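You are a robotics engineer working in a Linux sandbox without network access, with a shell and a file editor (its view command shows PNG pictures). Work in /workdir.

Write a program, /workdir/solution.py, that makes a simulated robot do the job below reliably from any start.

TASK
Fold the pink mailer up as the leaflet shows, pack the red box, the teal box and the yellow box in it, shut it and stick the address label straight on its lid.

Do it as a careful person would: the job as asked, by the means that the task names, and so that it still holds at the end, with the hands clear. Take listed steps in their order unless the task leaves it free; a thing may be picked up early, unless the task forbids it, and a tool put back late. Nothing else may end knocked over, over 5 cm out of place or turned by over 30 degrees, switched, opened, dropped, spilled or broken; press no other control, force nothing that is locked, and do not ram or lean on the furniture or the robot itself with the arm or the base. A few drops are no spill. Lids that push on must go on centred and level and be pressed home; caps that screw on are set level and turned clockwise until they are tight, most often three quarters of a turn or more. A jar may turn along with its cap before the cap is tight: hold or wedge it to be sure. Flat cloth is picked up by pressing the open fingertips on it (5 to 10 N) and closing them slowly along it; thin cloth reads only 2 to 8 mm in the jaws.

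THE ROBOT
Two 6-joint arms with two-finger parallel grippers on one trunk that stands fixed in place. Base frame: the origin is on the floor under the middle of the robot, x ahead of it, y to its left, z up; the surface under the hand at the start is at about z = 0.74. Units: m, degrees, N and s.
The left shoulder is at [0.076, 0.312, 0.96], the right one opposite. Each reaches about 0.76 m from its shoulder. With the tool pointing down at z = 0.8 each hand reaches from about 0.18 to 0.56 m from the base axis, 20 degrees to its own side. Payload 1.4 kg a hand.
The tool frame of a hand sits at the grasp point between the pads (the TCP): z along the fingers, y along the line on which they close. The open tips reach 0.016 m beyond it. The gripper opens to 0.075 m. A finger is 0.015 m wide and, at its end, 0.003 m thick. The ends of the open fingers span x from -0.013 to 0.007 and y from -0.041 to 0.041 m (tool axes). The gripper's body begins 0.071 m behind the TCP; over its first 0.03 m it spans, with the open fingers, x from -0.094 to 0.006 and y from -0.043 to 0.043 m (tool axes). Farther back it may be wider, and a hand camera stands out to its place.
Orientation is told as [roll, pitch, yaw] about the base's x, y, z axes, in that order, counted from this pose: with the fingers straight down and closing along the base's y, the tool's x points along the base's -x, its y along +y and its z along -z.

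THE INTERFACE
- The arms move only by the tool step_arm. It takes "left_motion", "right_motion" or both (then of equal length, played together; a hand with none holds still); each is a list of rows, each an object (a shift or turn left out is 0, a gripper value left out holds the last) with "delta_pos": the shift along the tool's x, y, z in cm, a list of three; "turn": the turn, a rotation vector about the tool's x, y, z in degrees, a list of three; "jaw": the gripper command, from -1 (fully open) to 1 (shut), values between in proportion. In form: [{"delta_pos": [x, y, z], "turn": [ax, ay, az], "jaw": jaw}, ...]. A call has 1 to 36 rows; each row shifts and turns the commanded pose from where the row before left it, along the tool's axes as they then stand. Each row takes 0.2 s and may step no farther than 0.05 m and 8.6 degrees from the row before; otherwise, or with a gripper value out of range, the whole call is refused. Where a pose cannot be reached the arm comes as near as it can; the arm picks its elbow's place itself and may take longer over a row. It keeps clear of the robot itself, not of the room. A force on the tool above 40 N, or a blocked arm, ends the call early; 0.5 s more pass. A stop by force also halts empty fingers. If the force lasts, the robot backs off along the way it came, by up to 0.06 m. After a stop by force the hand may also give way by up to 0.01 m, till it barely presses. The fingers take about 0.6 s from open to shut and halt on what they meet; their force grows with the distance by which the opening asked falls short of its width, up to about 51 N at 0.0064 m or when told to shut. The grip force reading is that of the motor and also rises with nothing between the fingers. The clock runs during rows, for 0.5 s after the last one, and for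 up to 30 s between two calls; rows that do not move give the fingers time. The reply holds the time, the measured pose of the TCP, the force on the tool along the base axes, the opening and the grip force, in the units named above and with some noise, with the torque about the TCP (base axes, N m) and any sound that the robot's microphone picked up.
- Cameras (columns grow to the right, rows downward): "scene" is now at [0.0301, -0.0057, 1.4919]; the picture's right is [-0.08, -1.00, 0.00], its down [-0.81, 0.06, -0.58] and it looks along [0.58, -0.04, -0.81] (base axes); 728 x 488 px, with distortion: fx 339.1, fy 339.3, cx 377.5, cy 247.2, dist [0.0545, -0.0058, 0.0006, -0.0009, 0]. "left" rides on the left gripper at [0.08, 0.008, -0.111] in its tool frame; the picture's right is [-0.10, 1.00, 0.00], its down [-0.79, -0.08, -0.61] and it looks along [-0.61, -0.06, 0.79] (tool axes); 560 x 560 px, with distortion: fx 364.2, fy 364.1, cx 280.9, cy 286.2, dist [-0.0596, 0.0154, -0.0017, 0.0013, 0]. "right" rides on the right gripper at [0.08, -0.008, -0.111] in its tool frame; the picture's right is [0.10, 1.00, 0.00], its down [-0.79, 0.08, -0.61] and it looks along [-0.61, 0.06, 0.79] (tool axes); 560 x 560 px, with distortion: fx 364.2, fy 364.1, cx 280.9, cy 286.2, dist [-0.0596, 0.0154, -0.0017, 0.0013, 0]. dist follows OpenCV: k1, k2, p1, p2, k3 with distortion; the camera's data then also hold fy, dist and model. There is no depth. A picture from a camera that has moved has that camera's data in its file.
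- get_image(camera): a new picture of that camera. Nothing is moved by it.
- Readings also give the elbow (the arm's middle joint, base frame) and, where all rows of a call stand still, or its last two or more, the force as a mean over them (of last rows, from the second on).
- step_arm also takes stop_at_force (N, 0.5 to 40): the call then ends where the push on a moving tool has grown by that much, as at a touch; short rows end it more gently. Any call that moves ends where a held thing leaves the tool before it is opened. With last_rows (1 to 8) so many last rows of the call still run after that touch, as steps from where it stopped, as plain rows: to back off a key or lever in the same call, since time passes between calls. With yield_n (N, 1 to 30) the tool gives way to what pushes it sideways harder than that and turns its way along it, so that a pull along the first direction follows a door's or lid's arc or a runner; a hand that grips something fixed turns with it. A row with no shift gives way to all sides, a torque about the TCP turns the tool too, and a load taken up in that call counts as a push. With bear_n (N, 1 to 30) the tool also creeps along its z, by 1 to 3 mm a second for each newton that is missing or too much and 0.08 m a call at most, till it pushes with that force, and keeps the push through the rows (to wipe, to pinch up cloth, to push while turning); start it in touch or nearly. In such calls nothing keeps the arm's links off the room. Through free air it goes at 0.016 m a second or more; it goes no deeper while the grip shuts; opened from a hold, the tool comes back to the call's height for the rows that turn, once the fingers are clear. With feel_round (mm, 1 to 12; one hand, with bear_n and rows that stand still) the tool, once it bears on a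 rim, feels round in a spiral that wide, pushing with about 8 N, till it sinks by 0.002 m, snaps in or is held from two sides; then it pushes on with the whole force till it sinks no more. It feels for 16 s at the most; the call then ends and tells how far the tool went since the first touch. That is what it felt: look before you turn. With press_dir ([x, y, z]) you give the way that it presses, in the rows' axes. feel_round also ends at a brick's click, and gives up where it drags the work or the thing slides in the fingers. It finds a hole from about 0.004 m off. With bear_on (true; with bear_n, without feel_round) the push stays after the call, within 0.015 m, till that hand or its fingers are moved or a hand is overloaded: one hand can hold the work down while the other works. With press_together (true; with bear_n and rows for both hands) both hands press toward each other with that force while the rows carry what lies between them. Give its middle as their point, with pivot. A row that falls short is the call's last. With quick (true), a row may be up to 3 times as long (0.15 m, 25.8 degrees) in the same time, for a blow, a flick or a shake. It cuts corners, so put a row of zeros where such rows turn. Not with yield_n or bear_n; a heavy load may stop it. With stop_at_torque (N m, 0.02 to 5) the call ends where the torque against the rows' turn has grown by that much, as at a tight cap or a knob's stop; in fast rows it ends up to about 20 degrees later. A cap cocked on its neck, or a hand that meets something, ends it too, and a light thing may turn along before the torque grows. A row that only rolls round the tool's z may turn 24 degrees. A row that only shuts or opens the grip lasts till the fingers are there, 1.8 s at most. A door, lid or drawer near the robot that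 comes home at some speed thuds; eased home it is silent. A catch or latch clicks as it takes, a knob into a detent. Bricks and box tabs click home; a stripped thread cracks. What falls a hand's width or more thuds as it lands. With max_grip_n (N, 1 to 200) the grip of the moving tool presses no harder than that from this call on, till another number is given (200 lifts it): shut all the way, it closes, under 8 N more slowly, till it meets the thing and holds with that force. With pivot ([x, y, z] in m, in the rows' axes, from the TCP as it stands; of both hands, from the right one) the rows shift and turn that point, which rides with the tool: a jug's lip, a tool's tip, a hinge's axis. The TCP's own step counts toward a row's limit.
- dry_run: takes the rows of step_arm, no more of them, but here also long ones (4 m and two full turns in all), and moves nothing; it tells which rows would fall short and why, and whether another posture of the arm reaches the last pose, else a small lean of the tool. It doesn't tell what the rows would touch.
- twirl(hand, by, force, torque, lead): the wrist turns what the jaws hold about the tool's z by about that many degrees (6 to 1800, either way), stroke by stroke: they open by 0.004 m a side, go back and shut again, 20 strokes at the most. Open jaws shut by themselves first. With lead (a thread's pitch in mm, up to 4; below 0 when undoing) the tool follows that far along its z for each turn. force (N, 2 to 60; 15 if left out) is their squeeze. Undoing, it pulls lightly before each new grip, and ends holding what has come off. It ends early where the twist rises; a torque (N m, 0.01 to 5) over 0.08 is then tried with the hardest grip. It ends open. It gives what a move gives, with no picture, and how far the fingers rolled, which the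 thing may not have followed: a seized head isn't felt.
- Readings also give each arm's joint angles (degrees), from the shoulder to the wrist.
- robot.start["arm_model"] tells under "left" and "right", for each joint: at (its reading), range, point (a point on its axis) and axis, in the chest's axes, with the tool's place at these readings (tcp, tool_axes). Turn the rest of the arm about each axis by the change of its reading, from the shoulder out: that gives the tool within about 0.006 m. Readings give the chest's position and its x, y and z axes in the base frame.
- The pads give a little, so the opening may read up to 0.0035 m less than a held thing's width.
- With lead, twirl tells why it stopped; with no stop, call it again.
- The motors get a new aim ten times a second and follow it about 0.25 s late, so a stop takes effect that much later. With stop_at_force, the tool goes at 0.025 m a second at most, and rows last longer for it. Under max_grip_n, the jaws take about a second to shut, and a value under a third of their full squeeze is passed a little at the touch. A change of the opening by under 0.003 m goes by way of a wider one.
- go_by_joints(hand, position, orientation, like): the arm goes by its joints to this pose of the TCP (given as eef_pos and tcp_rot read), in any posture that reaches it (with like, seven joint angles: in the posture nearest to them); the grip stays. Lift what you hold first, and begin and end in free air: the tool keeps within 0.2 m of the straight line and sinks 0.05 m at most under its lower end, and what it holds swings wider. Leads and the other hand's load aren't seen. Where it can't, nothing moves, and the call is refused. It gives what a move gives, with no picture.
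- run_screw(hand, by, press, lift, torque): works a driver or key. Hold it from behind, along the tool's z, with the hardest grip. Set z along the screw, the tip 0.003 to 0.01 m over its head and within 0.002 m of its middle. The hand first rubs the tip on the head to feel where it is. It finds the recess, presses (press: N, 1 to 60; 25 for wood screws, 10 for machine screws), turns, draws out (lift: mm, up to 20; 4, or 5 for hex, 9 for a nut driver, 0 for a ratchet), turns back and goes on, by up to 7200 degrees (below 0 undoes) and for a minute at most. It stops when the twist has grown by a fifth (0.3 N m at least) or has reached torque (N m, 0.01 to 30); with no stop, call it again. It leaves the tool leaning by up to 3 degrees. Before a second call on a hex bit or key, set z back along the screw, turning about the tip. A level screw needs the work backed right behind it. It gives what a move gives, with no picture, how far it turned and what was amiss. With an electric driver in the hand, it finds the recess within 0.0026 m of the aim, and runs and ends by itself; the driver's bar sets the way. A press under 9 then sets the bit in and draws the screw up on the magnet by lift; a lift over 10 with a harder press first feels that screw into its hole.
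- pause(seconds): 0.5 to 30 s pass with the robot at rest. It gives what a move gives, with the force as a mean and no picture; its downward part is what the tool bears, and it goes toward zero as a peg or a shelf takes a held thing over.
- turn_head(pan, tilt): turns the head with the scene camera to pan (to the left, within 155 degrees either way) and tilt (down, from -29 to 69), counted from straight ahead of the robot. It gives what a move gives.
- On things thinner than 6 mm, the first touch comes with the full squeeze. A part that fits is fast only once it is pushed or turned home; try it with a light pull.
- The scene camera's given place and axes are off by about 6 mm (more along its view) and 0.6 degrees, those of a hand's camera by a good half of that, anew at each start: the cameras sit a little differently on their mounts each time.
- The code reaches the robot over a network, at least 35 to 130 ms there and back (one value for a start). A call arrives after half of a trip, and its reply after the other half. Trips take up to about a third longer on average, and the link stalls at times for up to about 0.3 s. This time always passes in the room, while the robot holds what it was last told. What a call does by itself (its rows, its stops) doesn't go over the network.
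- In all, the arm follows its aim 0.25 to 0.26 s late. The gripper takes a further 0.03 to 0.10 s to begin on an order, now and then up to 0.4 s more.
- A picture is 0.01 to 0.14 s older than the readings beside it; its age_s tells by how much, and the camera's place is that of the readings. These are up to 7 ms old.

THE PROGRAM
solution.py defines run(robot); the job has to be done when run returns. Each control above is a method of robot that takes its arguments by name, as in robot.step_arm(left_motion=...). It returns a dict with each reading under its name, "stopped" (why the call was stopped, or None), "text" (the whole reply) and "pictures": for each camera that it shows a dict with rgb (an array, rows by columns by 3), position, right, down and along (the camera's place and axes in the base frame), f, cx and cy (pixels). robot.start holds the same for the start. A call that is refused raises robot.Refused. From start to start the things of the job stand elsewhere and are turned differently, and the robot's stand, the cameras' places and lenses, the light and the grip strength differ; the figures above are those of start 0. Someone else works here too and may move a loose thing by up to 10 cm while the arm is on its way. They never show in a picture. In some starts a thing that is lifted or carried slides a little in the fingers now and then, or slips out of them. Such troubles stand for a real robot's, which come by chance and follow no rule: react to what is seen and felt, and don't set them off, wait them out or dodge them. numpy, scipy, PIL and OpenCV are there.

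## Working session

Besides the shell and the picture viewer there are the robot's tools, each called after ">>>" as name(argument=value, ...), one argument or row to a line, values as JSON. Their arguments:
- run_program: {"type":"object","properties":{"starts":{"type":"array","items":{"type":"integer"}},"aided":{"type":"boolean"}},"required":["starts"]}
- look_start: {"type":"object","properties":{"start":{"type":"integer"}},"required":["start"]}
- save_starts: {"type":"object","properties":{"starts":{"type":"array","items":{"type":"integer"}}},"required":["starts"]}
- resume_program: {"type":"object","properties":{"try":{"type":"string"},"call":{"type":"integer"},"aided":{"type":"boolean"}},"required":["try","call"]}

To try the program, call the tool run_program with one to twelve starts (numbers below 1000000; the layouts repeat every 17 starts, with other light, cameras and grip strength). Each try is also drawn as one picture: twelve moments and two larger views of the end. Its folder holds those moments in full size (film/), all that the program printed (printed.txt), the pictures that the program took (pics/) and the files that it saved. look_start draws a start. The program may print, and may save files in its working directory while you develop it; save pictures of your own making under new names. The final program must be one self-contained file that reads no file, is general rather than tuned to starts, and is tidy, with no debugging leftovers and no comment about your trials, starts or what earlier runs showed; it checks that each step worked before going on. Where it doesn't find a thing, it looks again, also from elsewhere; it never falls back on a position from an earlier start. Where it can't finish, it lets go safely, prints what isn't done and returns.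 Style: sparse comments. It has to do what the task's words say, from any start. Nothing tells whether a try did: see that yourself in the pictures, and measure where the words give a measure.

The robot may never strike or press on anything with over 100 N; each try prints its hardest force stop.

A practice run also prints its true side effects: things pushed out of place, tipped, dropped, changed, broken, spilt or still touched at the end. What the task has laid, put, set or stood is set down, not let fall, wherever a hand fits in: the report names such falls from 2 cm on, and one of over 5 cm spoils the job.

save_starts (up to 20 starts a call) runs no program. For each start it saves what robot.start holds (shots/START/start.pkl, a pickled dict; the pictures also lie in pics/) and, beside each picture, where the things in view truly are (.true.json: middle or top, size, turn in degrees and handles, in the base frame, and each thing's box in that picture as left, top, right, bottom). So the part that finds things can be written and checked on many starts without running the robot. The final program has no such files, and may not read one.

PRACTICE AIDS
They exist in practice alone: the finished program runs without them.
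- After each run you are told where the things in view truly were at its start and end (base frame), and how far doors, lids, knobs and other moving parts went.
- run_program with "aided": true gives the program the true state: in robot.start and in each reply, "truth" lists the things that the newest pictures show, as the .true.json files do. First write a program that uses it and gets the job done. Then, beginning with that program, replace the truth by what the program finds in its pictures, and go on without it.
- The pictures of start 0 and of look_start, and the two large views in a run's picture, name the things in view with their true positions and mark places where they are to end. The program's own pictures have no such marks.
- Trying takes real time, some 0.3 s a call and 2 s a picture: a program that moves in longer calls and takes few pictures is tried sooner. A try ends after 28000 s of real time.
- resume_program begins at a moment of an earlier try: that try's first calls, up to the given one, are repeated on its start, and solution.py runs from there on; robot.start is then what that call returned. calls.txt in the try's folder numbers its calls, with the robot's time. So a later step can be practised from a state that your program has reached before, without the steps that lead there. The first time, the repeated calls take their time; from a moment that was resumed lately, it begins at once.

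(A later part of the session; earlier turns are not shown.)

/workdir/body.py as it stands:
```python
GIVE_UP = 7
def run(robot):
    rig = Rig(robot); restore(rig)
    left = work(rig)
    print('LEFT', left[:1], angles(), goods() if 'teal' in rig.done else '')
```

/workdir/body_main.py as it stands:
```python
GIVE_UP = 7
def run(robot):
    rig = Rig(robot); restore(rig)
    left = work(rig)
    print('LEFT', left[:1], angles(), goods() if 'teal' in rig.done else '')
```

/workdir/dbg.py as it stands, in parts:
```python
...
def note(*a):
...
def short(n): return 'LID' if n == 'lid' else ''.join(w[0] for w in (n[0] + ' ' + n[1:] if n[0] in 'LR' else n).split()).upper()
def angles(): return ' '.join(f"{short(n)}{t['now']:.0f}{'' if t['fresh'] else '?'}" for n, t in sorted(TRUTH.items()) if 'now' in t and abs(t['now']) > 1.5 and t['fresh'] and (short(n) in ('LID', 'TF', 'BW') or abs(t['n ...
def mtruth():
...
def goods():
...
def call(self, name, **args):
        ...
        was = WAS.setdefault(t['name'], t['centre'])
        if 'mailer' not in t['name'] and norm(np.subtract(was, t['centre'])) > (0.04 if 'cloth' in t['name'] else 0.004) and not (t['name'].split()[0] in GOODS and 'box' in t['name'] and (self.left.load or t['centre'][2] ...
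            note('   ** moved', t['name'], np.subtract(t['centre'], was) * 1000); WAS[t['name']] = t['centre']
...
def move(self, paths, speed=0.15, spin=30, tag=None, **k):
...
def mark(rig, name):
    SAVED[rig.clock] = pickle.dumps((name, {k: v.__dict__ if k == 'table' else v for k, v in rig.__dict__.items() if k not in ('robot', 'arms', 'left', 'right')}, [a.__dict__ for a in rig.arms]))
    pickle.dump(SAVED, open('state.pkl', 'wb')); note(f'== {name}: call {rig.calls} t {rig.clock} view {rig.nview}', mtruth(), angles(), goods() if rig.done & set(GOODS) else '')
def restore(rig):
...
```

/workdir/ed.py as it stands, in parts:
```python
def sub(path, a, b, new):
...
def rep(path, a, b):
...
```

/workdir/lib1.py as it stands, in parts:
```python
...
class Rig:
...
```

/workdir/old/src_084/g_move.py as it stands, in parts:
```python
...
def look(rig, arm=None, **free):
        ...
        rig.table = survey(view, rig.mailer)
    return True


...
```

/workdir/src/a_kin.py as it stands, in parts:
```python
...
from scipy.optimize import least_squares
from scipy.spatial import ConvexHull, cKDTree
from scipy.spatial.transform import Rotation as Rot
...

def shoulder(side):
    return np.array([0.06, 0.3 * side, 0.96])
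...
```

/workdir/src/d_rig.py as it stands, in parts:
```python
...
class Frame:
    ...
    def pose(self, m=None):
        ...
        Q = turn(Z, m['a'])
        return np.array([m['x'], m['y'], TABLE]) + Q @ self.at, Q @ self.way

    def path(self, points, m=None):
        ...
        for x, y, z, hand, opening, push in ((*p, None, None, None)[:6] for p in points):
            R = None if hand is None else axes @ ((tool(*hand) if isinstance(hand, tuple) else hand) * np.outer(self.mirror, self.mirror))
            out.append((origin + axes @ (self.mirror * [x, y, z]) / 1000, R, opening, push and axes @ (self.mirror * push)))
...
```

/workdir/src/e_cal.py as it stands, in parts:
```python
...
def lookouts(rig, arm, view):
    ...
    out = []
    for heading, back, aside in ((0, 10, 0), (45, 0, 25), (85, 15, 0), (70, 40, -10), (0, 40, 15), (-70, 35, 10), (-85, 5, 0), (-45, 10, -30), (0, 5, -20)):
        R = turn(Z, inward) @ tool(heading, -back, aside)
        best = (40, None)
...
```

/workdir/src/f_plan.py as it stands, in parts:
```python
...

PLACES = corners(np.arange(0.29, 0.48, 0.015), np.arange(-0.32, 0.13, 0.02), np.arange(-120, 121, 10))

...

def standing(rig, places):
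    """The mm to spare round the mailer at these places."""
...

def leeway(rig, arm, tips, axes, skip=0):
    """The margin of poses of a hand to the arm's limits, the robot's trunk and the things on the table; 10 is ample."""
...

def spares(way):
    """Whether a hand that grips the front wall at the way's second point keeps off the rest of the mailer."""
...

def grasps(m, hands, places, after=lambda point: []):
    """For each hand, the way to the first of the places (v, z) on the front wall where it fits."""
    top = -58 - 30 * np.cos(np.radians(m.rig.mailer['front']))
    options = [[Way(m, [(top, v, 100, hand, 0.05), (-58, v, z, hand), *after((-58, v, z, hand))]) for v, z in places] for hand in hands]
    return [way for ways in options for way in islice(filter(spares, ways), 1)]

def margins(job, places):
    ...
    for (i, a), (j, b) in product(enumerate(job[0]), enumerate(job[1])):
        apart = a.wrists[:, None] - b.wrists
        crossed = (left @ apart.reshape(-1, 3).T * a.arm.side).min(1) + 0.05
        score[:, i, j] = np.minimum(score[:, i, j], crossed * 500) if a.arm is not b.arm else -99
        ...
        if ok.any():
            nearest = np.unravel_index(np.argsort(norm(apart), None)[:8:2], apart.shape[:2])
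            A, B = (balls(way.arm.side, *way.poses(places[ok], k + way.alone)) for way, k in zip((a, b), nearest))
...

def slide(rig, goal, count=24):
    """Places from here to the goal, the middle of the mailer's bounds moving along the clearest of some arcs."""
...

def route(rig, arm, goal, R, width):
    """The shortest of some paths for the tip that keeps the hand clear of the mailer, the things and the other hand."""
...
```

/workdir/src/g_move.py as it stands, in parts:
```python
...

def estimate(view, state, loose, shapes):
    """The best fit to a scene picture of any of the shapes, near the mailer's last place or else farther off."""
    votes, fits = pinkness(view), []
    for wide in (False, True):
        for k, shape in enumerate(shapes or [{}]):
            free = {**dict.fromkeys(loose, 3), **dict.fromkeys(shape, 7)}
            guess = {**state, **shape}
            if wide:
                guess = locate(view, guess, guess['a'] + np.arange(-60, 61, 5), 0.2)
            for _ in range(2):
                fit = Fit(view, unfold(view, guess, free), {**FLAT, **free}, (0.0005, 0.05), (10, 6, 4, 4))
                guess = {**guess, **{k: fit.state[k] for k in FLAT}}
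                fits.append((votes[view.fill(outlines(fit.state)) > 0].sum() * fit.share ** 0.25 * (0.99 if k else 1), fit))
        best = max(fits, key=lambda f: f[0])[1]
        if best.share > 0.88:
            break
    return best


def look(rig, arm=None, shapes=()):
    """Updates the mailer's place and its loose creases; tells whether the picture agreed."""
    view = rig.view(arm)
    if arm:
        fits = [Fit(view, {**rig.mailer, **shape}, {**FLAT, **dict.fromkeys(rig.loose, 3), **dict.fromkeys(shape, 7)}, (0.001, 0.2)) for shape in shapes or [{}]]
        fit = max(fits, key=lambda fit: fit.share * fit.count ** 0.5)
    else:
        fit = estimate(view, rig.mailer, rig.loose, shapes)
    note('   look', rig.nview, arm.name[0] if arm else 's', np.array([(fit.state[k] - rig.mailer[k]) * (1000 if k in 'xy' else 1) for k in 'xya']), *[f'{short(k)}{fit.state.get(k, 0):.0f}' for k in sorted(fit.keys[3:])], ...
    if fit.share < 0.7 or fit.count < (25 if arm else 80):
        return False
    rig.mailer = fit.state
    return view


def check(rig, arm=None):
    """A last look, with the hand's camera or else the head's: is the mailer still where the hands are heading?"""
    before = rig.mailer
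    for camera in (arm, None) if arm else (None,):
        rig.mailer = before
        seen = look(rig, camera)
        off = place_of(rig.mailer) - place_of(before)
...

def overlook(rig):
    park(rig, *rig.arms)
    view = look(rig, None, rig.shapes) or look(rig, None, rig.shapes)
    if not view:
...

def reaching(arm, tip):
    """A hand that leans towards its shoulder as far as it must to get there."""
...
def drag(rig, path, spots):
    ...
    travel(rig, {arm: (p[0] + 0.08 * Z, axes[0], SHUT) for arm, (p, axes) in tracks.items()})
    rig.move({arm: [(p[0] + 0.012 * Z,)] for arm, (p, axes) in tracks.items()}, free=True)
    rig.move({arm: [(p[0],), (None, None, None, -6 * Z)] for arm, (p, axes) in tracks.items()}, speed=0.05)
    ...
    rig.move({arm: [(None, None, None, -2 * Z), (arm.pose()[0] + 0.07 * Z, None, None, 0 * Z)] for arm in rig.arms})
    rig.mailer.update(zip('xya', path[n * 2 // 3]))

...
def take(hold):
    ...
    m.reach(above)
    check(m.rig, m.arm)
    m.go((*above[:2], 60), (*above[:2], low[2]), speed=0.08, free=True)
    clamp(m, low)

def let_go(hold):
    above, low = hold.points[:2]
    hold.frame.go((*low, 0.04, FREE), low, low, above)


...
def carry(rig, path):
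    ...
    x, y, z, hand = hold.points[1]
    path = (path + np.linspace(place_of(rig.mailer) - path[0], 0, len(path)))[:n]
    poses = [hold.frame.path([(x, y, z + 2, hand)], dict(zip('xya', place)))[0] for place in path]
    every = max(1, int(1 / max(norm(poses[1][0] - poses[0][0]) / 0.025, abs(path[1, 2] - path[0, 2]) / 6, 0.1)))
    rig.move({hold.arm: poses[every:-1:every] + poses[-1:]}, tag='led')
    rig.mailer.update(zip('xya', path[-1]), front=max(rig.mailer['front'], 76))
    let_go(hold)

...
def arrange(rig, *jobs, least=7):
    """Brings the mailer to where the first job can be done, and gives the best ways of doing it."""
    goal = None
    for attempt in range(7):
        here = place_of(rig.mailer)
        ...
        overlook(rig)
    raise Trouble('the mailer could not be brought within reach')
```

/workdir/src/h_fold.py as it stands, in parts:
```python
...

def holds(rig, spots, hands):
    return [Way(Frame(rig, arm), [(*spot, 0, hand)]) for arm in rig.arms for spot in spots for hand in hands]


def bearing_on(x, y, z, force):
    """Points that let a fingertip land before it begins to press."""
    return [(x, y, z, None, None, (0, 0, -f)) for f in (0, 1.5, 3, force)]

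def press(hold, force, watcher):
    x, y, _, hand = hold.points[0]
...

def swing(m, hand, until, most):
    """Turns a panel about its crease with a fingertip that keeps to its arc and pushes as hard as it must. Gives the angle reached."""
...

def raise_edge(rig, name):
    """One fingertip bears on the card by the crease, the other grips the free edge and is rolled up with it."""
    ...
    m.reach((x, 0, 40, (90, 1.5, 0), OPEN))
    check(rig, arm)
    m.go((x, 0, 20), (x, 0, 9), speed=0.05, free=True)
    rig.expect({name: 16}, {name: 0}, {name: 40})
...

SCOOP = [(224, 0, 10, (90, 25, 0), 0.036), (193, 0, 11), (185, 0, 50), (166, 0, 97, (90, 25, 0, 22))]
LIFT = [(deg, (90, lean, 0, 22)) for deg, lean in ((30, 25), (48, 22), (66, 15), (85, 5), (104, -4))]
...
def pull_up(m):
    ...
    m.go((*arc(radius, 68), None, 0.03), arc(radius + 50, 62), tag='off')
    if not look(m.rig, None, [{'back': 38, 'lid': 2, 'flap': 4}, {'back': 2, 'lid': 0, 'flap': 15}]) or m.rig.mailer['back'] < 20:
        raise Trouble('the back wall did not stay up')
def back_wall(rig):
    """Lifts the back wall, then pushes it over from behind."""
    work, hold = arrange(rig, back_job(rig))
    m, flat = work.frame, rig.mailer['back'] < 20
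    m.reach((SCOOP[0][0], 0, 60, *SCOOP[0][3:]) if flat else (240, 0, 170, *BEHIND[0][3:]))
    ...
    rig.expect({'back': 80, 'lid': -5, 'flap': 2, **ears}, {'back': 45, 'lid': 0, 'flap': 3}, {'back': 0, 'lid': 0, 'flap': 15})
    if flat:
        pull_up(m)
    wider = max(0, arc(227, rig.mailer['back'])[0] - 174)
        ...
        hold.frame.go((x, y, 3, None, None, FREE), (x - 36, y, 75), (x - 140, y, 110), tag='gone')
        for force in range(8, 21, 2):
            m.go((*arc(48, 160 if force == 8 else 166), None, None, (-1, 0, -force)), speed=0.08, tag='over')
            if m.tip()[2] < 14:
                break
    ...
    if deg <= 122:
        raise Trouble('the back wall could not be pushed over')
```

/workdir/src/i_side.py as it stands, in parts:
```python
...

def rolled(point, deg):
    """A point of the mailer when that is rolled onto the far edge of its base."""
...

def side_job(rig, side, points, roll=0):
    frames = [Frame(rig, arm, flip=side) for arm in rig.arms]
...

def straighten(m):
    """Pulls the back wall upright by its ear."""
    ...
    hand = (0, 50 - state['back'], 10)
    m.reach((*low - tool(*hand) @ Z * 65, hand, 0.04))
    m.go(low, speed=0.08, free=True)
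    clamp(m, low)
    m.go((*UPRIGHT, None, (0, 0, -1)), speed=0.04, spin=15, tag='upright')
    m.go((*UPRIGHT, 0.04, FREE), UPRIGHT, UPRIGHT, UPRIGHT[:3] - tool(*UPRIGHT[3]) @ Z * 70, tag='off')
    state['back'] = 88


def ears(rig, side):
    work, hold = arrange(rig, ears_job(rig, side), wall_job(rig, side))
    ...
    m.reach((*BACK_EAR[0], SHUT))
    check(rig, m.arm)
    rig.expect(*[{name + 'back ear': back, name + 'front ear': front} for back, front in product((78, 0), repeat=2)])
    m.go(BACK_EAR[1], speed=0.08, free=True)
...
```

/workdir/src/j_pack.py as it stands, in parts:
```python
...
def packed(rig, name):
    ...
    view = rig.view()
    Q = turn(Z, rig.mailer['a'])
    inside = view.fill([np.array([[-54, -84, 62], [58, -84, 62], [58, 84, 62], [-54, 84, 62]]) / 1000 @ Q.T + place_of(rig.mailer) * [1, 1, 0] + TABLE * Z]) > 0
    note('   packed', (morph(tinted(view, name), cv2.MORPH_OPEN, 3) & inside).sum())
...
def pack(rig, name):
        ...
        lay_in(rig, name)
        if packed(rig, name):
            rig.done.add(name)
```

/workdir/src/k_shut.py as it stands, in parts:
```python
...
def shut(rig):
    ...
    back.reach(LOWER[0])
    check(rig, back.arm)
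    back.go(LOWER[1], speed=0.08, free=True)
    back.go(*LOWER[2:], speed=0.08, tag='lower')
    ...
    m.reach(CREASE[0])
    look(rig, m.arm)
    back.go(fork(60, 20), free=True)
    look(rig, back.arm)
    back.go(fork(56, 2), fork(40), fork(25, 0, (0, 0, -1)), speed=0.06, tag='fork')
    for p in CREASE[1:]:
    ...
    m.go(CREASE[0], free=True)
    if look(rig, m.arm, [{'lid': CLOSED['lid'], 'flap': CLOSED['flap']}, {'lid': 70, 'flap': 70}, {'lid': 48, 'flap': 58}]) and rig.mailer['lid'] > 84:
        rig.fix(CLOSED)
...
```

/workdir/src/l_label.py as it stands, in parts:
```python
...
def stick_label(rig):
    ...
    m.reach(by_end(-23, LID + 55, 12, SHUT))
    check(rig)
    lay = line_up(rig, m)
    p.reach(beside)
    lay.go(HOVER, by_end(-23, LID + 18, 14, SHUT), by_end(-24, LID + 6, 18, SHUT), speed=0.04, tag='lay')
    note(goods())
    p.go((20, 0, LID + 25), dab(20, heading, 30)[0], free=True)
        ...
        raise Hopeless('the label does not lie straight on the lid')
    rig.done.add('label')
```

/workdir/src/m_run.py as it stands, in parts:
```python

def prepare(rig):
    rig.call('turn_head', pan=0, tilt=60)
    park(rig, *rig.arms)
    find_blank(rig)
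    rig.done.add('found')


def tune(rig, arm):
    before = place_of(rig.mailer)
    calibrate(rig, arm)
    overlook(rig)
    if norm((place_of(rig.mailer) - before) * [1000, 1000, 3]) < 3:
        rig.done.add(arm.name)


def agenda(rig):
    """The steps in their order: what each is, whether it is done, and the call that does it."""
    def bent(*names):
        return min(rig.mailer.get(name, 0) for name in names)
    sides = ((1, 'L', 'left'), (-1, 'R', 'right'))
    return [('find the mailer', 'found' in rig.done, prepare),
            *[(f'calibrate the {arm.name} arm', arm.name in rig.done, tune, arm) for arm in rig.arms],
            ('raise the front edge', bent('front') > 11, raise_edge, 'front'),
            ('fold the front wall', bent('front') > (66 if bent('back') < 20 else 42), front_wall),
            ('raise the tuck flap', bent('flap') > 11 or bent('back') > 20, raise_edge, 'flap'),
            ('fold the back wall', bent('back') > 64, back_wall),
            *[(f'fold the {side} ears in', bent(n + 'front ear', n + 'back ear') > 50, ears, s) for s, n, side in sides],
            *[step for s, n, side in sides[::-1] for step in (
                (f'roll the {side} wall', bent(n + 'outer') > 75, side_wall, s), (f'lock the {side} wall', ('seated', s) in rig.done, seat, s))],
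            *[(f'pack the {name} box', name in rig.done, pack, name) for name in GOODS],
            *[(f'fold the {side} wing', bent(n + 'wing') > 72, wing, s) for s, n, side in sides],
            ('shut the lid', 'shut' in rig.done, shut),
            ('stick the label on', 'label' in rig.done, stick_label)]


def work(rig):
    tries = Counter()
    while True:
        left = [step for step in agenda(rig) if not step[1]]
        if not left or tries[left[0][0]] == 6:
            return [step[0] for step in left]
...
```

```bash
cd /workdir; cp -r src old/src_089; cat > e1.py <<'E'
from ed import *
# frames
rep(D, "return np.array([m['x'], m['y'], TABLE]) + Q @ self.at, Q @ self.way", "return np.array([m['x'], m['y'], TABLE + m.get('z', 0)]) + Q @ self.at, Q @ self.way")
rep(D, "R = None if hand is None else axes @ ((tool(*hand) if isinstance(hand, tuple) else hand) * np.outer(self.mirror, self.mirror))",
       "R = None if hand is None else axes @ (axes_of(hand) * np.outer(self.mirror, self.mirror))")
rep(A, "def shoulder(side):", "def axes_of(hand):\n    return tool(*hand) if isinstance(hand, tuple) else hand\n\n\ndef shoulder(side):")
# calibration
rep(E, "for heading, back, aside in ((0, 10, 0), (45, 0, 25), (85, 15, 0), (70, 40, -10), (0, 40, 15), (-70, 35, 10), (-85, 5, 0), (-45, 10, -30), (0, 5, -20)):\n        R = turn(Z, inward) @ tool(heading, -back, aside)",
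       "for heading, back, aside in ((0, 10, 0), (45, 0, 25), (85, 15, 0), (70, 40, -10), (40, 25, 36), (0, 40, 10), (-70, 35, 10), (-85, 5, 0), (-45, 10, -30), (0, 0, -20)):\n        R = turn(Z, inward) @ tool(heading * arm.side, -back, aside * arm.side)")
# planner
rep(A, "from scipy.spatial import", "from scipy.sparse import coo_matrix\nfrom scipy.sparse.csgraph import dijkstra\nfrom scipy.spatial import")
rep(F, "PLACES = corners(np.arange(0.29, 0.48, 0.015), np.arange(-0.32, 0.13, 0.02), np.arange(-120, 121, 10))",
       "LATTICE = np.arange(0.26, 0.55, 0.015), np.arange(-0.36, 0.17, 0.02), np.arange(-180, 180, 10)\nPLACES = corners(*LATTICE)\nBENCH = (abs(PLACES - [0.38, -0.1, 0]) < [0.095, 0.225, 125]).all(1)")
sub(F, "def standing(", "def leeway(", '''def apart(a, b):
    """How far places lie from each other, a degree counting for 2 mm."""
    return np.hypot(norm((a - b)[..., :2]), wrap((a - b)[..., 2]) / 500)


def standing(rig, places):
    """The mm to spare round the mailer at these places, and a measure of how crowded it is there."""
    gaps = rig.table.clearance(spread(rim({**rig.mailer, **HOME})[0][::3], places)[0]) * 1000
    ledge = (spread(corners((-0.056, 0.056), (-0.09, 0.09), (0,)), places)[0][..., 0].min(1) - rig.table.near + 0.01) * 1000
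    return np.minimum(gaps.min(1), ledge), (np.maximum(1 - gaps / 22, 0) ** 2).sum(1) * 4 + np.maximum(5 - ledge, 0) / 3


''')
sub(F, "def spares(way):", "def grasps(", '''def keeps_off(way, k, state, names):
    """Whether the hand at a point of its way keeps off these panels."""
    P = (surface({**state, **HOME}, names) - way.tips[k]) @ way.axes[k] + TIP
    return min((P @ faces[:, :3].T + faces[:, 3]).max(1).min() for faces in FACES) > 0.005


def spares(way):
    state = {**way.frame.rig.mailer, 'front': 90}
    return keeps_off(way, 1, state, [name for name in NAMES[2:] if 'front' not in name or state[name] > 20])


''')
sub(F, "    top = -58 - 30", "    return [way for ways in options", '''    slant = max(0, np.cos(np.radians(m.rig.mailer['front'])))
    options = [[Way(m, [(-58 - 34 * slant, v, 100, hand, 0.048 + 0.025 * slant), (-58, v, z, hand), *after((-58, v, z, hand))]) for v, z in places] for hand in hands]
''')
rep(F, """        apart = a.wrists[:, None] - b.wrists
        crossed = (left @ apart.reshape(-1, 3).T""", """        spans = a.wrists[:, None] - b.wrists
        crossed = (left @ spans.reshape(-1, 3).T""")
rep(F, "np.argsort(norm(apart), None)[:8:2], apart.shape[:2])", "np.argsort(norm(spans), None)[:8:2], spans.shape[:2])")
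sub(F, "def slide(", "def route(", '''def slides(rig, crowding):
    """For each of the places, how hard it is to slide the mailer there, and the place before it on the way."""
    handle = spread(np.array([-0.058 * X]), PLACES)[0][:, 0]
    far = np.min([norm((handle - shoulder(side))[:, :2]) for side in SIDES], 0)
    toll = 1 + crowding + 3 * (far > 0.47) + 3 * (abs(PLACES[:, 2]) > 130)
    index = np.arange(len(PLACES)).reshape([len(axis) for axis in LATTICE])
    a, b = np.hstack([[index.ravel(), np.roll(index, step, (0, 1, 2)).ravel()] for step in product((-1, 0, 1), repeat=3) if any(step)])
    length = apart(PLACES[a], PLACES[b])
    graph = coo_matrix((length * (toll[a] + toll[b]) / 2 + 1000 * (length > 0.05), (a, b)))
    return dijkstra(graph, indices=apart(PLACES, place_of(rig.mailer)).argmin(), return_predecessors=True)


def best_path(rig, jobs):
    """Places from here to one that suits the first job and, as far as may be, those after it, and that is easy to get to."""
    spare, crowding = standing(rig, PLACES)
    cost, before = slides(rig, crowding)
    k = np.flatnonzero(BENCH & (spare > 8))
    if not len(k):
        raise Trouble('there is no room to work on the mailer')
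    margin = margins(jobs[0], PLACES[k]).max((1, 2))
    ok = margin >= min(margin.max() - 2, 4)
    k, score = k[ok], np.interp(margin[ok], [0, 7, 14], [0, 16, 22])
    for job in jobs[1:]:
        score = score + 0.5 * np.clip(margins(job, PLACES[k]).max((1, 2)), 0, 10)
    nodes = [k[np.argmax(score + 0.1 * np.minimum(spare[k], 25) - 22 * cost[k] + rig.whim(len(k)))]]
    while before[nodes[-1]] >= 0:
        nodes.append(before[nodes[-1]])
    path = np.array([place_of(rig.mailer), *PLACES[nodes[-2::-1] or nodes]])
    path[:, 2] = np.unwrap(path[:, 2], period=360)
    for _ in range(2):
        path[1:-1] = (path[:-2] + 2 * path[1:-1] + path[2:]) / 4
    s = np.r_[0, np.cumsum(apart(path[1:], path[:-1]) + 1e-6)]
    return np.array([np.interp(np.linspace(0, s[-1], 25), s, column) for column in path.T]).T


''')
# looking
sub(G, "def estimate(", "def reaching(", '''def estimate(view, state, loose, shapes):
    """The best fit to a scene picture of any of the shapes, near the mailer's last place or else farther off."""
    votes, fits = pinkness(view), []
    for wide in (False, True):
        for k, shape in enumerate(shapes or [{}]):
            free = {**dict.fromkeys(loose, 3), **dict.fromkeys(shape, 7)}
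            guess = {**state, **shape}
            if wide:
                guess = locate(view, guess, guess['a'] + np.arange(-60, 61, 5), 0.2)
            for _ in range(2):
                fit = Fit(view, unfold(view, guess, free), {**FLAT, **free}, (0.0005, 0.05), (10, 6, 4, 4))
                guess = {**guess, **{k: fit.state[k] for k in FLAT}}
                fits.append((votes[view.fill(outlines(fit.state)) > 0].sum() * fit.share ** 0.25 * (0.99 if k else 1), fit))
        best = max(fits, key=lambda f: f[0])[1]
        if best.share > 0.88:
            break
    return best


def look(rig, shapes=(), share=0.7):
    """Updates the mailer's place and the creases that the shapes name. Gives the picture if it agreed."""
    view = rig.view()
    fit = estimate(view, rig.mailer, rig.loose, shapes)
    note('   look', rig.nview, 's', np.array([(fit.state[k] - rig.mailer[k]) * (1000 if k in 'xy' else 1) for k in 'xya']), *[f'{short(k)}{fit.state.get(k, 0):.0f}' for k in sorted(fit.keys[3:])], fit.count, fit.share, '|', mtruth(), angles() if shapes else '')
    if fit.count < 60 or fit.share < share - 0.15 * (fit.count > 180):
        return None
    named = set(FLAT).union(*shapes, [name for name in rig.loose if 'ear' in name])
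    rig.mailer = {**rig.mailer, **{name: fit.state[name] for name in named}}
    return view


def peek(m, shapes=({},)):
    """The best fit of any of the shapes to a picture from a frame's hand, if it agrees."""
    rig, view = m.rig, m.rig.view(m.arm)
    fits = [Fit(view, {**rig.mailer, **shape}, {**FLAT, **dict.fromkeys(rig.loose, 3), **dict.fromkeys(shape, 7)}, (0.004, 0.4)) for shape in shapes]
    fit = max(fits, key=lambda fit: fit.share * fit.count ** 0.5)
    note('   peek', rig.nview, m.arm.name[0], np.array([(fit.state[k] - rig.mailer[k]) * (1000 if k in 'xy' else 1) for k in 'xya']), 'e', fit.e * [1000, 1000, 1000, 1, 1, 1], *[f'{short(k)}{fit.state[k]:.0f}' for k in shapes[0]], fit.count, fit.share, '|', mtruth())
    return fit if fit.count >= 25 and fit.share >= 0.66 and apart(place_of(fit.state), place_of(rig.mailer)) < 0.024 else None


def sight(m, shapes=({},)):
    """Sets a frame to what its hand's camera sees, so that the arm's errors drop out."""
    fit = peek(m, shapes)
    if fit:
        m.thing = dict(zip('xyza', np.insert(place_of(fit.state), 2, 0) - fit.e[[0, 1, 2, 5]]))
    return fit


def verify(rig):
    """Tells whether the head's camera sees the mailer, which must be where it was."""
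    before = place_of(rig.mailer)
    seen = look(rig, share=0.6)
    if apart(place_of(rig.mailer), before) > 0.02:
        raise Trouble('the mailer has moved')
    return seen


def check(m):
    """A last look before a hand goes in."""
    if not sight(m):
        if not verify(m.rig) and m.rig.tries < 2:
            raise Trouble('the mailer cannot be seen')
        m.thing = m.rig.mailer


def overlook(rig):
    park(rig, *rig.arms)
    shapes = list(rig.shapes)
    for share in (0.7, 0.65, 0.55):
        view = look(rig, shapes, share)
        if view:
            rig.table, rig.shapes = survey(view, rig.mailer), ()
            return view
        shapes = [{**{name: rig.mailer[name] for name in rig.loose}, **shape} for shape in [*rig.shapes, {}]]
    raise Hopeless('the mailer is out of sight or out of shape')


''')
rep(G, "    rig.move({arm: [(p[0] + 0.012 * Z,)] for", "    verify(rig)\n    rig.move({arm: [(p[0] + 0.012 * Z,)] for")
rep(G, "    check(m.rig, m.arm)\n", "    check(m)\n")
rep(G, """    path = (path + np.linspace(place_of(rig.mailer) - path[0], 0, len(path)))[:n]
    poses = [hold.frame.path([(x, y, z + 2, hand)], dict(zip('xya', place)))[0] for place in path]
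""", """    m, path = hold.frame, path[:n]
    off = place_of(m.thing) - path[0]
    off[2] = wrap(off[2])
    things = [{**m.thing, **dict(zip('xya', place))} for place in path + np.linspace(off, 0, n)]
    poses = [m.path([(x, y, z + 2, hand)], thing)[0] for thing in things]
""")
rep(G, "    rig.mailer.update(zip('xya', path[-1]), front=max(rig.mailer['front'], 76))\n", "    rig.mailer, m.thing = {**rig.mailer, **dict(zip('xya', path[-1]))}, things[-1]\n")
rep(G, "    rig.mailer.update(zip('xya', path[n * 2 // 3]))", "    rig.mailer = {**rig.mailer, **dict(zip('xya', path[n * 2 // 3]))}")
sub(G, "    goal = None\n", "    raise Trouble('the mailer could not be brought", '''    path = None
    for attempt in range(7):
        here = place_of(rig.mailer)
        score = margins(jobs[0], here[None])[0]
        there = path is not None and apart(path[-1], here) < 0.013
        if score.max() > max(least + min(rig.tries, 2) - attempt, 0) or there and score.max() > 0:
            best = np.unravel_index(np.argmax(np.minimum(score, 15) + score / 100 + rig.whim(*score.shape)), score.shape)
            note('   ways', *best, score[best])
            return [ways[k] for ways, k in zip(jobs[0], best)]
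        path = best_path(rig, jobs)
        note('goal', path[-1] * [1000, 1000, 1], score.max(), margins(jobs[0], path[-1:]).max(), standing(rig, path)[0].min())
        if rig.mailer['front'] > 35 and not covered(rig):
            carry(rig, path)
        else:
            drag(rig, path, ON_LID if covered(rig) else ON_BLANK)
        overlook(rig)
''')
# folding
sub(H, "def holds(", "def bearing_on(", '''def holds(rig, spots, hands):
    options = [Way(Frame(rig, arm), [(*spot, 0, hand)]) for arm in rig.arms for spot in spots for hand in hands]
    return [way for way in options if keeps_off(way, 0, rig.mailer, NAMES[1:5])] or options


''')
sub(H, "def press(", "def swing(", '''def press(hold, force):
    x, y, _, hand = hold.points[0]
    hold.frame.reach((x, y, 90, hand, SHUT))
    check(hold.frame)
    hold.frame.go((x, y, 12), free=True)
    hold.frame.go(*bearing_on(x, y, 0, force), speed=0.05, tag='press')


''')
sub(H, "def raise_edge(", "SCOOP = [", '''def pinch(m, length, lean):
    """One fingertip bears on the card by the crease, the other grips the free edge and is rolled up with it.
    Gives the opening, less the panel's length, before and after the roll."""
    arm, x = m.arm, length - 32.5
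    m.go((x, 0, 20, (90, lean, 0)), (x, 0, 9), speed=0.05, free=True)
    m.go(*bearing_on(x, 0, -1, 27 - m.rig.tries), speed=0.04)
    for force in (16, 20, 25):
        m.go((x, 0, -1, None, length / 1000 - 0.014), wait=3, max_grip_n=force, tag='squeeze')
        slack = arm.width * 1000 - length
        if slack < 8:
            break
    inner = TIP + Y * m.flip * arm.width / 2
    m.go((m.tip()[0] - arm.width * 500, 0, 0, (90, -42, 0), None, (0, 0, -25)), spin=25, max_grip_n=12, point=inner, tag='rolled')
    return slack, arm.width * 1000 - length


def raise_edge(rig, name, later):
    arrange(rig, later, pinch_job(rig, name))
    m, length = arrange(rig, pinch_job(rig, name), later)[0].frame, EDGES[name][0]
    arm, lean, shapes = m.arm, 0.7, [{name: 18}, {name: 0}]
    above = (length - 32, 0, 45, (90, 0, 0), OPEN)
    m.reach(above)
    check(m)
    rig.expect(*shapes, {name: 40})
    for _ in range(6):
        slack = grip = -20
        with suppress(Stop):
            slack, grip = pinch(m, length, lean)
        x, _, z = m.local(arm.aim()[0] + arm.aim()[1] @ (TIP - arm.point))
        m.go((x, 0, z, None, arm.width, FREE), (x + 10, 0, z + 12, None, OPEN))
        m.go((x + 12, 0, 55), above, max_grip_n=200, free=True)
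        fit = sight(m, shapes)
        note('   pinch', lean, slack, grip, angles())
        if not fit or grip > -7 or fit.state[name] > 11:
            break
        lean = np.clip(lean + (-1.2 if slack < -2 else 0.7), -2, 3.5)
    m.go((length - 20, 0, 80))
    overlook(rig)
    return rig.mailer[name] > 9


def front_job(rig):
    sweeps = [[(76, 0, 5, (90, lean, 0)), (56, 0, 5), *[arc(49, a) for a in (45, 80, 115, 150)]] for lean in (28, 18)]
    if rig.mailer['back'] < 20:
        spots, leans = [(32, v) for v in (-55, 55)], ((25, 0), (15, 20), (15, -20), (0, 30), (0, -30))
    else:
        spots, leans = [(20, v) for v in (-55, 55)], ((-4, 0), (-4, 16), (-4, -16), (-4, 30), (-4, -30))
    return [[way for sweep in sweeps for way in ways(rig, [(-56, v, 180) for v in (-55, 55)], sweep)],
            holds(rig, spots, [(h, *lean) for h in (90, -90) for lean in leans])]


def front_wall(rig, until):
    """Swings the front wall up to an angle, from which it springs back about half way."""
    if rig.mailer['front'] < 9 and not raise_edge(rig, 'front', front_job(rig)):
        return
    work, hold = arrange(rig, front_job(rig))
    m, start, rest = work.frame, work.points[0], (until - 7) * 0.55
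    m.reach((76, 0, 70, start[3], SHUT))
    press(hold, 13)
    check(m)
    m.go(start, speed=0.08, free=True)
    rig.expect({'front': rest, 'Lfront ear': -3, 'Rfront ear': -3}, {'front': 15})
    m.go(work.points[1] if rig.mailer['front'] < 35 else arc(54, 25), speed=0.08)
    deg = swing(m, None, until, 10)
    m.go((*arc(49, deg - 15), None, None, FREE), *[arc(52, a) for a in range(int(deg) - 40, 60, -30)], (50, 0, 90), tag='back')
    x, y = hold.points[0][:2]
    hold.frame.go((x, y, 0, None, None, FREE), (x - 10, y, 100), free=True)
    overlook(rig)
    if rig.mailer['front'] > 35 and deg > until - 8:
        rig.mailer['front'] = np.clip(rig.mailer['front'], rest - 3, rest + 3)
        return True


''')
rep(H, "if not look(m.rig, None, [{'back': 38", "if not look(m.rig, [{'back': 38")
sub(H, "    work, hold = arrange(rig, back_job(rig))\n", "    if flat:\n", '''    flat = rig.mailer['back'] < 20
    if flat and rig.mailer['flap'] < 9 and not raise_edge(rig, 'flap', back_job(rig)):
        return
    work, hold = arrange(rig, back_job(rig))
    m = work.frame
    m.reach((SCOOP[0][0], 0, 60, *SCOOP[0][3:]) if flat else (240, 0, 170, *BEHIND[0][3:]))
    press(hold, 13)
    check(m)
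    ears = {side + 'back ear': -5 for side in 'LR'}
    rig.expect({'back': 80, 'lid': -5, 'flap': 2, **ears}, {'back': 45, 'lid': 0, 'flap': 3}, {'back': 0, 'lid': 0, 'flap': 15})
''')
rep(H, "for force in range(8, 21, 2):", "for force in (8, 11, 14, 17, 20, 22):")
rep(H, "if m.tip()[2] < 14:", "if m.tip()[2] < 5:")
rep(H, "        raise Trouble('the back wall could not be pushed over')\n", "        raise Trouble('the back wall could not be pushed over')\n    overlook(rig)\n    return rig.mailer['back'] > 66 - 2 * rig.tries\n")
# sides
sub(I, "def rolled(", "def side_job(", '''def swung(point, Q, about):
    x, y, z, hand, *rest = point
    return (*(Q @ ([x, y, z] - about) + about), Q @ axes_of(hand), *rest)


def rolled(point, roll, tilt=0):
    """A point when the mailer is rolled onto the far edge of its base; one on the front wall, when that also leans out."""
    return swung(swung(point, turn(Y, -tilt), -56 * X), turn(X, roll), -91 * Y)


def inner_finger(y, z, lean, opening, roll=0, tilt=0):
    """A step in rolling a side wall: the working hand's point, and how the holding hand then holds the mailer."""
    hand = 0, -18, lean
    return rolled((*([-20, y, z] + tool(*hand) @ Y * opening * 500), hand, opening), roll), (roll, tilt)


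RAISED = 20, 14
UPRIGHT = (27, 89, 32, (0, -40, 10))
BACK_EAR = [(108, 148, 70, (0, 0, 44)), (95, 122, 14), (67, 125, 18, (0, -12, 44)), (46, 122, 22, (0, -22, 44)), (31, 109, 22, (15, -28, 42)),
            (25, 88, 18, (30, -30, 40)), (29, 69, 12, (45, -30, 40)), (39, 57, 7, (60, -30, 30)), (49, 55, 7, (65, -30, 28))]
FRONT_EAR = [(-116, 112, 85, (0, 0, 20)), (-114, 112, 34), (-78, 122, 34), (-52, 122, 34, (0, -10, 20)), (-29, 110, 32),
             (-20, 93, 32, (0, -15, 20)), (-21, 74, 32), (-34, 58, 32, (5, -10, 10)), (-46, 55, 32, (0, -5, 10))]
ABOVE = inner_finger(70, 125, 22, 0)[0]
FROM_BELOW = [inner_finger(y, z, 40, 0, *RAISED) for y, z in ((245, 20), (240, -28), (205, -28), (202, 3), (190, 32))]
BY_OUTER = [inner_finger(y, z, 40, 0, *RAISED) for y, z in ((200, 20), (190, -28), (138, -28), (138, 0), (127, 33), (108, 48), (94, 50), (125, 50), (170, 45))]
ROLL_IN = [inner_finger(*step) for step in (
    (157, 68, 42, 0, *RAISED), (125, 80, 44, 0.03, 13, 14), (90, 84, 42, 0.05, 6, 10), (56, 82, 40, 0.048),
    (50, 64, 25, 0.046), (54, 47, 14, 0.039), (63, 32, 6, 0.029), (72, 22, 0, 0.02))]
LOCKED = (90, 90, 90)


''')
sub(I, "def side_job(", "def straighten(", '''def side_job(rig, side, points, held=(0, 0)):
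    frames = [Frame(rig, arm, flip=side) for arm in rig.arms]
    hands = [(heading, 0, lean) for heading in (90, -90) for lean in (-20, -5, 8)]
    return [[Way(m, points) for m in frames],
            [way for m in frames for way in grasps(m, hands, PLACES_ON_FRONT, lambda point: [rolled(point, *held)])]]


def ears_job(rig, side):
    return side_job(rig, side, BACK_EAR + FRONT_EAR)


def wall_job(rig, side):
    return side_job(rig, side, [point for point, _ in FROM_BELOW + ROLL_IN] + [UPRIGHT], RAISED)


''')
rep(I, "hand, 0.04))\n    m.go(low,", "hand, 0.04))\n    check(m)\n    m.go(low,")
rep(I, "    state['back'] = 88\n", "    m.rig.mailer['back'] = 88\n")
sub(I, "def ears(rig", None, '''def sweep(m, points, hold):
    m.go(points[1], speed=0.08, free=True)
    *along, last = pushing(points[2:], 1)
    m.go(*along, speed=0.08)
    push = 2 * np.array(last[5])
    m.rig.move({m.arm: m.path([(*last[:5], tuple(push))]), hold.arm: hold.frame.path([(*hold.points[1], None, tuple(-push))])}, speed=0.06, wait=1, tag='ear')
    m.rig.move({m.arm: m.path([(*points[-2], None, FREE)]), hold.arm: hold.frame.path([(*hold.points[1], None, FREE)])}, speed=0.08)


def ears(rig, side):
    back, front = names = [SIDES[side] + end + ' ear' for end in ('back', 'front')]
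    work, hold = arrange(rig, ears_job(rig, side), wall_job(rig, side))
    m = work.frame
    take(hold)
    rig.expect(*[dict(zip(names, shape)) for shape in product((86, 0), repeat=2)])
    if rig.mailer[back] < 72:
        m.reach((*BACK_EAR[0], SHUT))
        check(m)
        sweep(m, BACK_EAR, hold)
        m.go(*[(x, y, 9, hand) for x, y, _, hand in BACK_EAR[-3:3:-1]], (28, 122, 12), (15, 150, 85), speed=0.08, tag='back')
        rig.mailer[back] = 86
    if rig.mailer[front] < 72:
        m.reach((*FRONT_EAR[0], SHUT))
        check(m)
        sweep(m, FRONT_EAR, hold)
        m.go(*FRONT_EAR[-3:-5:-1], (-28, 118, 34), (-28, 125, 100), speed=0.08, tag='back')
    let_go(hold)
    overlook(rig)
    return min(rig.mailer[back], rig.mailer[front]) >= 72 - 5 * rig.tries


def squeeze(m):
    """Squeezes the double wall and drags its inner side down, so that the tabs go into their slots."""
    m.go((-20, 88, 22, None, 0.012, FREE), wait=1, tag='sq')
    m.go((-20, 88, 22, None, SHUT), wait=4, max_grip_n=9, tag='sq')
    for force in (4, 12):
        if m.rig.clicks < 2:
            m.go((-20, 88, 9, None, None, (0, 0, -force)), speed=0.04, tag='sq')
    m.go((-20, 86, m.tip()[2], None, 0.018, FREE), wait=2, max_grip_n=200)


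def roll_wall(rig, side, names):
    work, hold = arrange(rig, wall_job(rig, side))
    m, held = work.frame, hold.points[1]
    outer, top, inner = map(rig.mailer.get, names)
    steps = (BY_OUTER if top + inner > 50 and outer < 30 else FROM_BELOW) + ROLL_IN
    points = [point for point, _ in steps]
    take(hold)
    if rig.mailer['back'] < 85:
        straighten(m)
    m.reach(ABOVE)
    check(m)
    rig.clicks = 0
    rig.expect(*[dict(zip(names, shape)) for shape in (LOCKED, (52, 42, 42), (5, 0, 0), (5, 85, 15))])
    m.go((*points[0][:2], 170, *points[0][3:]), free=True)
    hold.frame.go(rolled(held, *RAISED), speed=0.05, spin=20, tag='rolled')
    m.go(*points[:2], free=True)
    for point, (_, pose) in zip(pushing(points[2:], 0.5), steps[2:]):
        rig.move({m.arm: m.path([point]), hold.arm: hold.frame.path([rolled(held, *pose)])}, speed=0.08, tag='side')
    squeeze(m)
    m.go(*points[-2:-5:-1], (*points[-4][:2], 125), speed=0.08, tag='off')
    let_go(hold)
    overlook(rig)


def seat(rig, side):
    """Presses on the top of a double wall till both its tabs have clicked."""
    options = [Way(Frame(rig, arm, flip=side), [(0, 87, 85, (heading, -8, 0), SHUT), (0, 87, 63)]) for arm in rig.arms for heading in (-60, 0, 60)]
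    way, = arrange(rig, [options])
    m = way.frame
    m.reach(way.points[0])
    check(m)
    for u, force in ((0, 10), (0, 20), (-28, 16), (22, 16)):
        if rig.clicks < 2:
            m.go((u, 87, 68), speed=0.05, free=True)
            m.go((u, 87, 63, None, None, (0, 0, -force)), speed=0.04, wait=1, tag='top')
            m.go((u, 87, 68, None, None, FREE))
    m.go((-10, 87, 100))


def side_wall(rig, side):
    names = [SIDES[side] + part for part in ('outer', 'top', 'inner')]
    roll_wall(rig, side, names)
    if rig.mailer[names[0]] > 75 and rig.clicks < 2:
        rig.mailer.update(zip(names, LOCKED))
        rig.expect(dict(zip(names, LOCKED)), dict(zip(names, (52, 42, 42))))
        seat(rig, side)
        overlook(rig)
    note('   clicks', rig.clicks)
    if rig.mailer[names[0]] > 75 and (rig.clicks >= 2 or rig.tries):
        rig.fix({**dict.fromkeys(names + [SIDES[side] + end + ' ear' for end in ('back', 'front')], 90), 'front': 87})
        return True
''')
rep(I, "hold.arm: hold.frame.path([(*hold.points[1], None, tuple(-push))])", "hold.arm: hold.frame.path([(*hold.points[1], None, tuple(-push))])")
# pack, wings, label
rep(J, "    check(rig, arm)\n", "    check(m)\n")
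sub(J, "    overlook(rig)\n    view = rig.view()\n    Q", "    Q = turn(Z, rig.mailer['a'])\n    inside", "    view = overlook(rig)\n")
rep(J, "        if packed(rig, name):\n            rig.done.add(name)\n", "        return packed(rig, name)\n")
rep(K, "    check(rig, m.arm)\n", "    check(m)\n")
rep(K, "    let_go(hold)\n", "    let_go(hold)\n    overlook(rig)\n    return rig.mailer[name] > 72\n")
rep(K, "    check(rig, back.arm)\n", "    check(back)\n")
rep(K, "    look(rig, m.arm)\n    back.go(fork(60, 20), free=True)\n    look(rig, back.arm)\n", "    sight(m)\n    back.go(fork(60, 20), free=True)\n    sight(back)\n")
sub(K, "    if look(rig, m.arm, [{'lid'", None, '''    fit = peek(m, [{'lid': CLOSED['lid'], 'flap': CLOSED['flap']}, {'lid': 70, 'flap': 70}, {'lid': 48, 'flap': 58}])
    closed = fit and fit.state['lid'] > 84
    if closed:
        rig.fix(CLOSED)
    else:
        rig.expect({'lid': 48, 'flap': 58}, {'lid': CLOSED['lid'], 'flap': CLOSED['flap']})
    overlook(rig)
    return closed
''')
rep(L, "    check(rig)\n", "    verify(rig)\n")
rep(L, "    p.reach(beside)\n", "    p.reach(beside)\n    sight(p)\n")
rep(L, "    overlook(rig)\n    stuck = see_label(rig.view(), np", "    stuck = see_label(overlook(rig), np")
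rep(L, "    rig.done.add('label')\n", "    return True\n")
open(M,'w').write('''

def prepare(rig):
    rig.call('turn_head', pan=0, tilt=60)
    park(rig, *rig.arms)
    find_blank(rig)
    return True


def tune(rig, side):
    before = place_of(rig.mailer)
    calibrate(rig, rig.left if side > 0 else rig.right)
    overlook(rig)
    return apart(place_of(rig.mailer), before) < 0.003


STEPS = [('find the mailer', prepare), ('calibrate the left arm', tune, 1), ('calibrate the right arm', tune, -1),
         ('raise the front wall', front_wall, 96), ('fold the back wall', back_wall), ('crease the front wall', front_wall, 146),
         ('fold the left ears in', ears, 1), ('fold the right ears in', ears, -1),
         ('roll the right wall', side_wall, -1), ('roll the left wall', side_wall, 1),
         *[(f'pack the {name} box', pack, name) for name in GOODS],
         ('fold the left wing', wing, 1), ('fold the right wing', wing, -1), ('shut the lid', shut), ('stick the label on', stick_label)]


def attempt(rig, act, args):
    """Does a step once; after trouble, the hands draw back and the mailer is looked over."""
    try:
        return act(rig, *args)
    except Hopeless:
        raise
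    except Trouble as trouble:
        note('TROUBLE', trouble, mtruth(), angles())
        withdraw(rig)
        if act is not prepare:
            with suppress(Stop):
                overlook(rig)


def work(rig):
    again = 0
    for k, (name, act, *args) in enumerate(STEPS):
        if name in rig.done: continue
        try:
            for rig.tries in range(7):
                note('--', name, rig.tries or '')
                if attempt(rig, act, args):
                    break
                again += 1
                mark(rig, name + ' (not yet)')
                if again > GIVE_UP or rig.tries >= EACH: raise Hopeless('given up')
            else:
                raise Hopeless('it failed again and again')
        except Hopeless as trouble:
            note('TROUBLE hopeless', trouble, mtruth(), angles())
            withdraw(rig)
            return [step[0] for step in STEPS[k:]]
        rig.done.add(name)
        mark(rig, name)
    return []
''')
rep('dbg.py', "'shut' in self.done", "'shut the lid' in self.done")
rep('dbg.py', "goods() if rig.done & set(GOODS) else ''", "goods() if 'pack the teal box' in rig.done else ''")
open('body.py','w').write('''GIVE_UP, EACH = 7, 3
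def run(robot):
    rig = Rig(robot); restore(rig)
    left = work(rig)
    print('LEFT', left[:1], angles(), goods() if 'pack the teal box' in rig.done else '')
''')
E
python3 e1.py && cp body.py body_main.py && ./mk; cat fake.py | head -50
```

```text
undefined STATE in restore
unused ['ConvexHull', 'Counter', 'LABEL', 'on_lid', 'pack', 'sys']
twice {'Rig'}
08:52:26
exec(open('/workdir/tv.py').read())
def note(*a): print(*a)
class Fake:
    def __init__(s,arms,verbose=True): s.P={a['name']:list(a['sent']) for a in arms}; s.W={a['name']:a['width'] for a in arms}; s.start=s.reply(); s.verbose=verbose
    def reply(s):
        r={'stopped':None,'text':''}
        for n,(p,R) in s.P.items(): r.update({n+'_eef_pos':p,n+'_tcp_rot':Rot.from_matrix(R@DOWN).as_euler('xyz',degrees=True),n+'_grip_width':s.W[n],n+'_wrist_force':[0,0,0]})
        return r
    def step_arm(s,**k):
        for n in s.P:
            for i,row in enumerate(k.get(n+'_motion',[])):
                p,R=s.P[n]; s.P[n]=[p+R@row['delta_pos']/100,R@turn(row['turn'])]; s.W[n]=(1-row['jaw'])/2*OPEN
                if s.verbose==n: print(n,i+1,(s.P[n][0]*1000).round(),solve(1 if n=='left' else -1,*s.P[n])[0].round(1))
        return s.reply()
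def fake(run,stage,verbose=False):
    st=[pickle.loads(v) for v in pickle.load(open(glob.glob(f'/workdir/runs/{run}*/state.pkl')[0],'rb')).values()]
    name,d,arms=[x for x in st if x[0]==stage][0]; rig=Rig(Fake(arms,verbose)); rig.__dict__.update(d); rig.table=Table.__new__(Table); rig.table.__dict__.update(d['table'])
    for a,x in zip(rig.arms,arms): a.__dict__.update(x)
    return rig
```

```bash
cd /workdir; git status 2>/dev/null | head -3; cat lint.py; grep -n "def \(best_path\|slides\|sight\|pinch\|roll_wall\|attempt\)" src/*.py; cat tv.py herr.py | head -70
```

```text
import ast,builtins,sys,symtable
src=open(sys.argv[1] if len(sys.argv)>1 else 'solution.py').read(); top=symtable.symtable(src,'s','exec')
defined={s.get_name() for s in top.get_symbols() if s.is_assigned() or s.is_imported() or s.is_namespace()}; used=set()
def walk(t):
    for s in t.get_symbols():
        if s.is_referenced() and (s.is_global() or t is top):
            used.add(s.get_name())
            if s.get_name() not in defined and not hasattr(builtins,s.get_name()): print('undefined',s.get_name(),'in',t.get_name())
    for c in t.get_children(): walk(c)
walk(top); print('unused',sorted(defined-used-{'run'}))
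names=[n.name for n in ast.parse(src).body if hasattr(n,'name')]+[t.id for n in ast.parse(src).body if isinstance(n,ast.Assign) for g in n.targets for t in ast.walk(g) if isinstance(t,ast.Name)]
print('twice',{n for n in names if names.count(n)>1})
src/f_plan.py:144:def slides(rig, crowding):
src/f_plan.py:156:def best_path(rig, jobs):
src/g_move.py:46:def sight(m, shapes=({},)):
src/h_fold.py:44:def pinch_job(rig, name):
src/h_fold.py:49:def pinch(m, length, lean):
src/i_side.py:110:def roll_wall(rig, side, names):
src/m_run.py:25:def attempt(rig, act, args):
import pickle,glob,sys,os,json,time
for f in sorted(glob.glob('/workdir/src/*.py')):
    exec(compile(open(f).read(),f,'exec'))
np.set_printoptions(precision=4,suppress=True,linewidth=200)
def draw(v,S,fit=None,sc=1):
    im=cv2.resize(v.rgb[:,:,::-1].copy(),None,fx=sc,fy=sc,interpolation=cv2.INTER_CUBIC); e=None if fit is None else fit.e
    cs,_=cv2.findContours(cv2.resize(v.hidden,None,fx=sc,fy=sc),cv2.RETR_LIST,cv2.CHAIN_APPROX_NONE); cv2.drawContours(im,cs,-1,(0,200,200),1)
    for p in v.project(rim(S)[0],e): cv2.circle(im,tuple(np.clip((p+.5)*sc,-9999,9999).astype(int).tolist()),1,(255,80,0),-1)
    if fit is not None and fit.count:
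        for p,r in zip(fit.edges[1],fit.edges[3]): cv2.circle(im,tuple(((p+.5)*sc).astype(int).tolist()),1,(0,255,0) if abs(r)<2 else (0,0,255),-1)
    return im
def sheet(ims,cols,sc=1,path='/workdir/tmp/a.png'):
    ims=[cv2.resize(i,None,fx=sc,fy=sc,interpolation=cv2.INTER_AREA) for i in ims]; H=max(i.shape[0] for i in ims); W=max(i.shape[1] for i in ims)
    ims=[cv2.copyMakeBorder(i,0,H-i.shape[0],0,W-i.shape[1],cv2.BORDER_CONSTANT) for i in ims]
    while len(ims)%cols: ims.append(np.zeros_like(ims[0]))
    cv2.imwrite(path,np.vstack([np.hstack(ims[k:k+cols]) for k in range(0,len(ims),cols)]))
def load(run,n):
    d=pickle.load(open(glob.glob(f'/workdir/runs/{run}*/v{n:03d}.pkl')[0],'rb')); v=View.__new__(View); v.__dict__.update(d)
    v.rgb=cv2.imdecode(d['rgb'],1); v.hidden=cv2.imdecode(d['hidden'],0); v.log=np.log(cv2.GaussianBlur(v.rgb.astype(np.float32),(0,0),0.7)+3); v.red=v.log[...,0]-v.log[...,1]; return v
TN={'front':'front wall','back':'back wall','lid':'lid','flap':'tuck flap'}
for n,w in (('L','left '),('R','right ')): TN.update({n+'front ear':w+'front ear',n+'back ear':w+'back ear',n+'outer':w+'outer wall',n+'top':w+'wall top',n+'inner':w+'inner wall',n+'wing':w+'lid wing'})
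def tstate(v): return {**v.state,**{k:v.truth[t]['now'] for k,t in TN.items() if t in v.truth}}
def shot(s):
    st=pickle.load(open(f'/workdir/shots/{s}/start.pkl','rb')); v=View(st['pictures']['scene']); arms=Arm('left',st),Arm('right',st); v.hide(arms[0].parts()+arms[1].parts())
    T={t['name']:t for t in (lambda j: j if isinstance(j,list) else j.get('things',j))(json.load(open(glob.glob(f'/workdir/shots/{s}/pics/*scene.true.json')[0])))}
    return v,T
exec(open('/workdir/tv.py').read())
import glob
for s in sys.argv[2:]:
    run=f'{sys.argv[1]}_start{s}'; out=[]
    for f in sorted(glob.glob(f'runs/{run}/v*.pkl'))[24:72]:
        n=int(f[-7:-4]); v=load(run,n)
        if v.cam=='scene': continue
        st=tstate(v)
        if v.truth['pink mailer']['tilt']>2.5: continue
        fit=Fit(v,st,{},(0.008,1.0))
        if fit.share>0.8 and fit.count>50:
            sd=np.sqrt(np.diag(np.linalg.inv(fit.info+np.diag(1/fit.scale**2))))[:3]*1000
            lean=np.degrees(np.arccos(-v.hands[v.cam=='right'][0][1][2,2]))
            out.append(f"{n}{v.cam[0]}/{lean:.0f}:{fit.e[0]*1000:.0f},{fit.e[1]*1000:.0f},{fit.e[2]*1000:.0f}"+('?' if sd.max()>2.5 else ''))
        else: out.append(f'{n}{v.cam[0]}:x')
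    print(s,' '.join(out))
```

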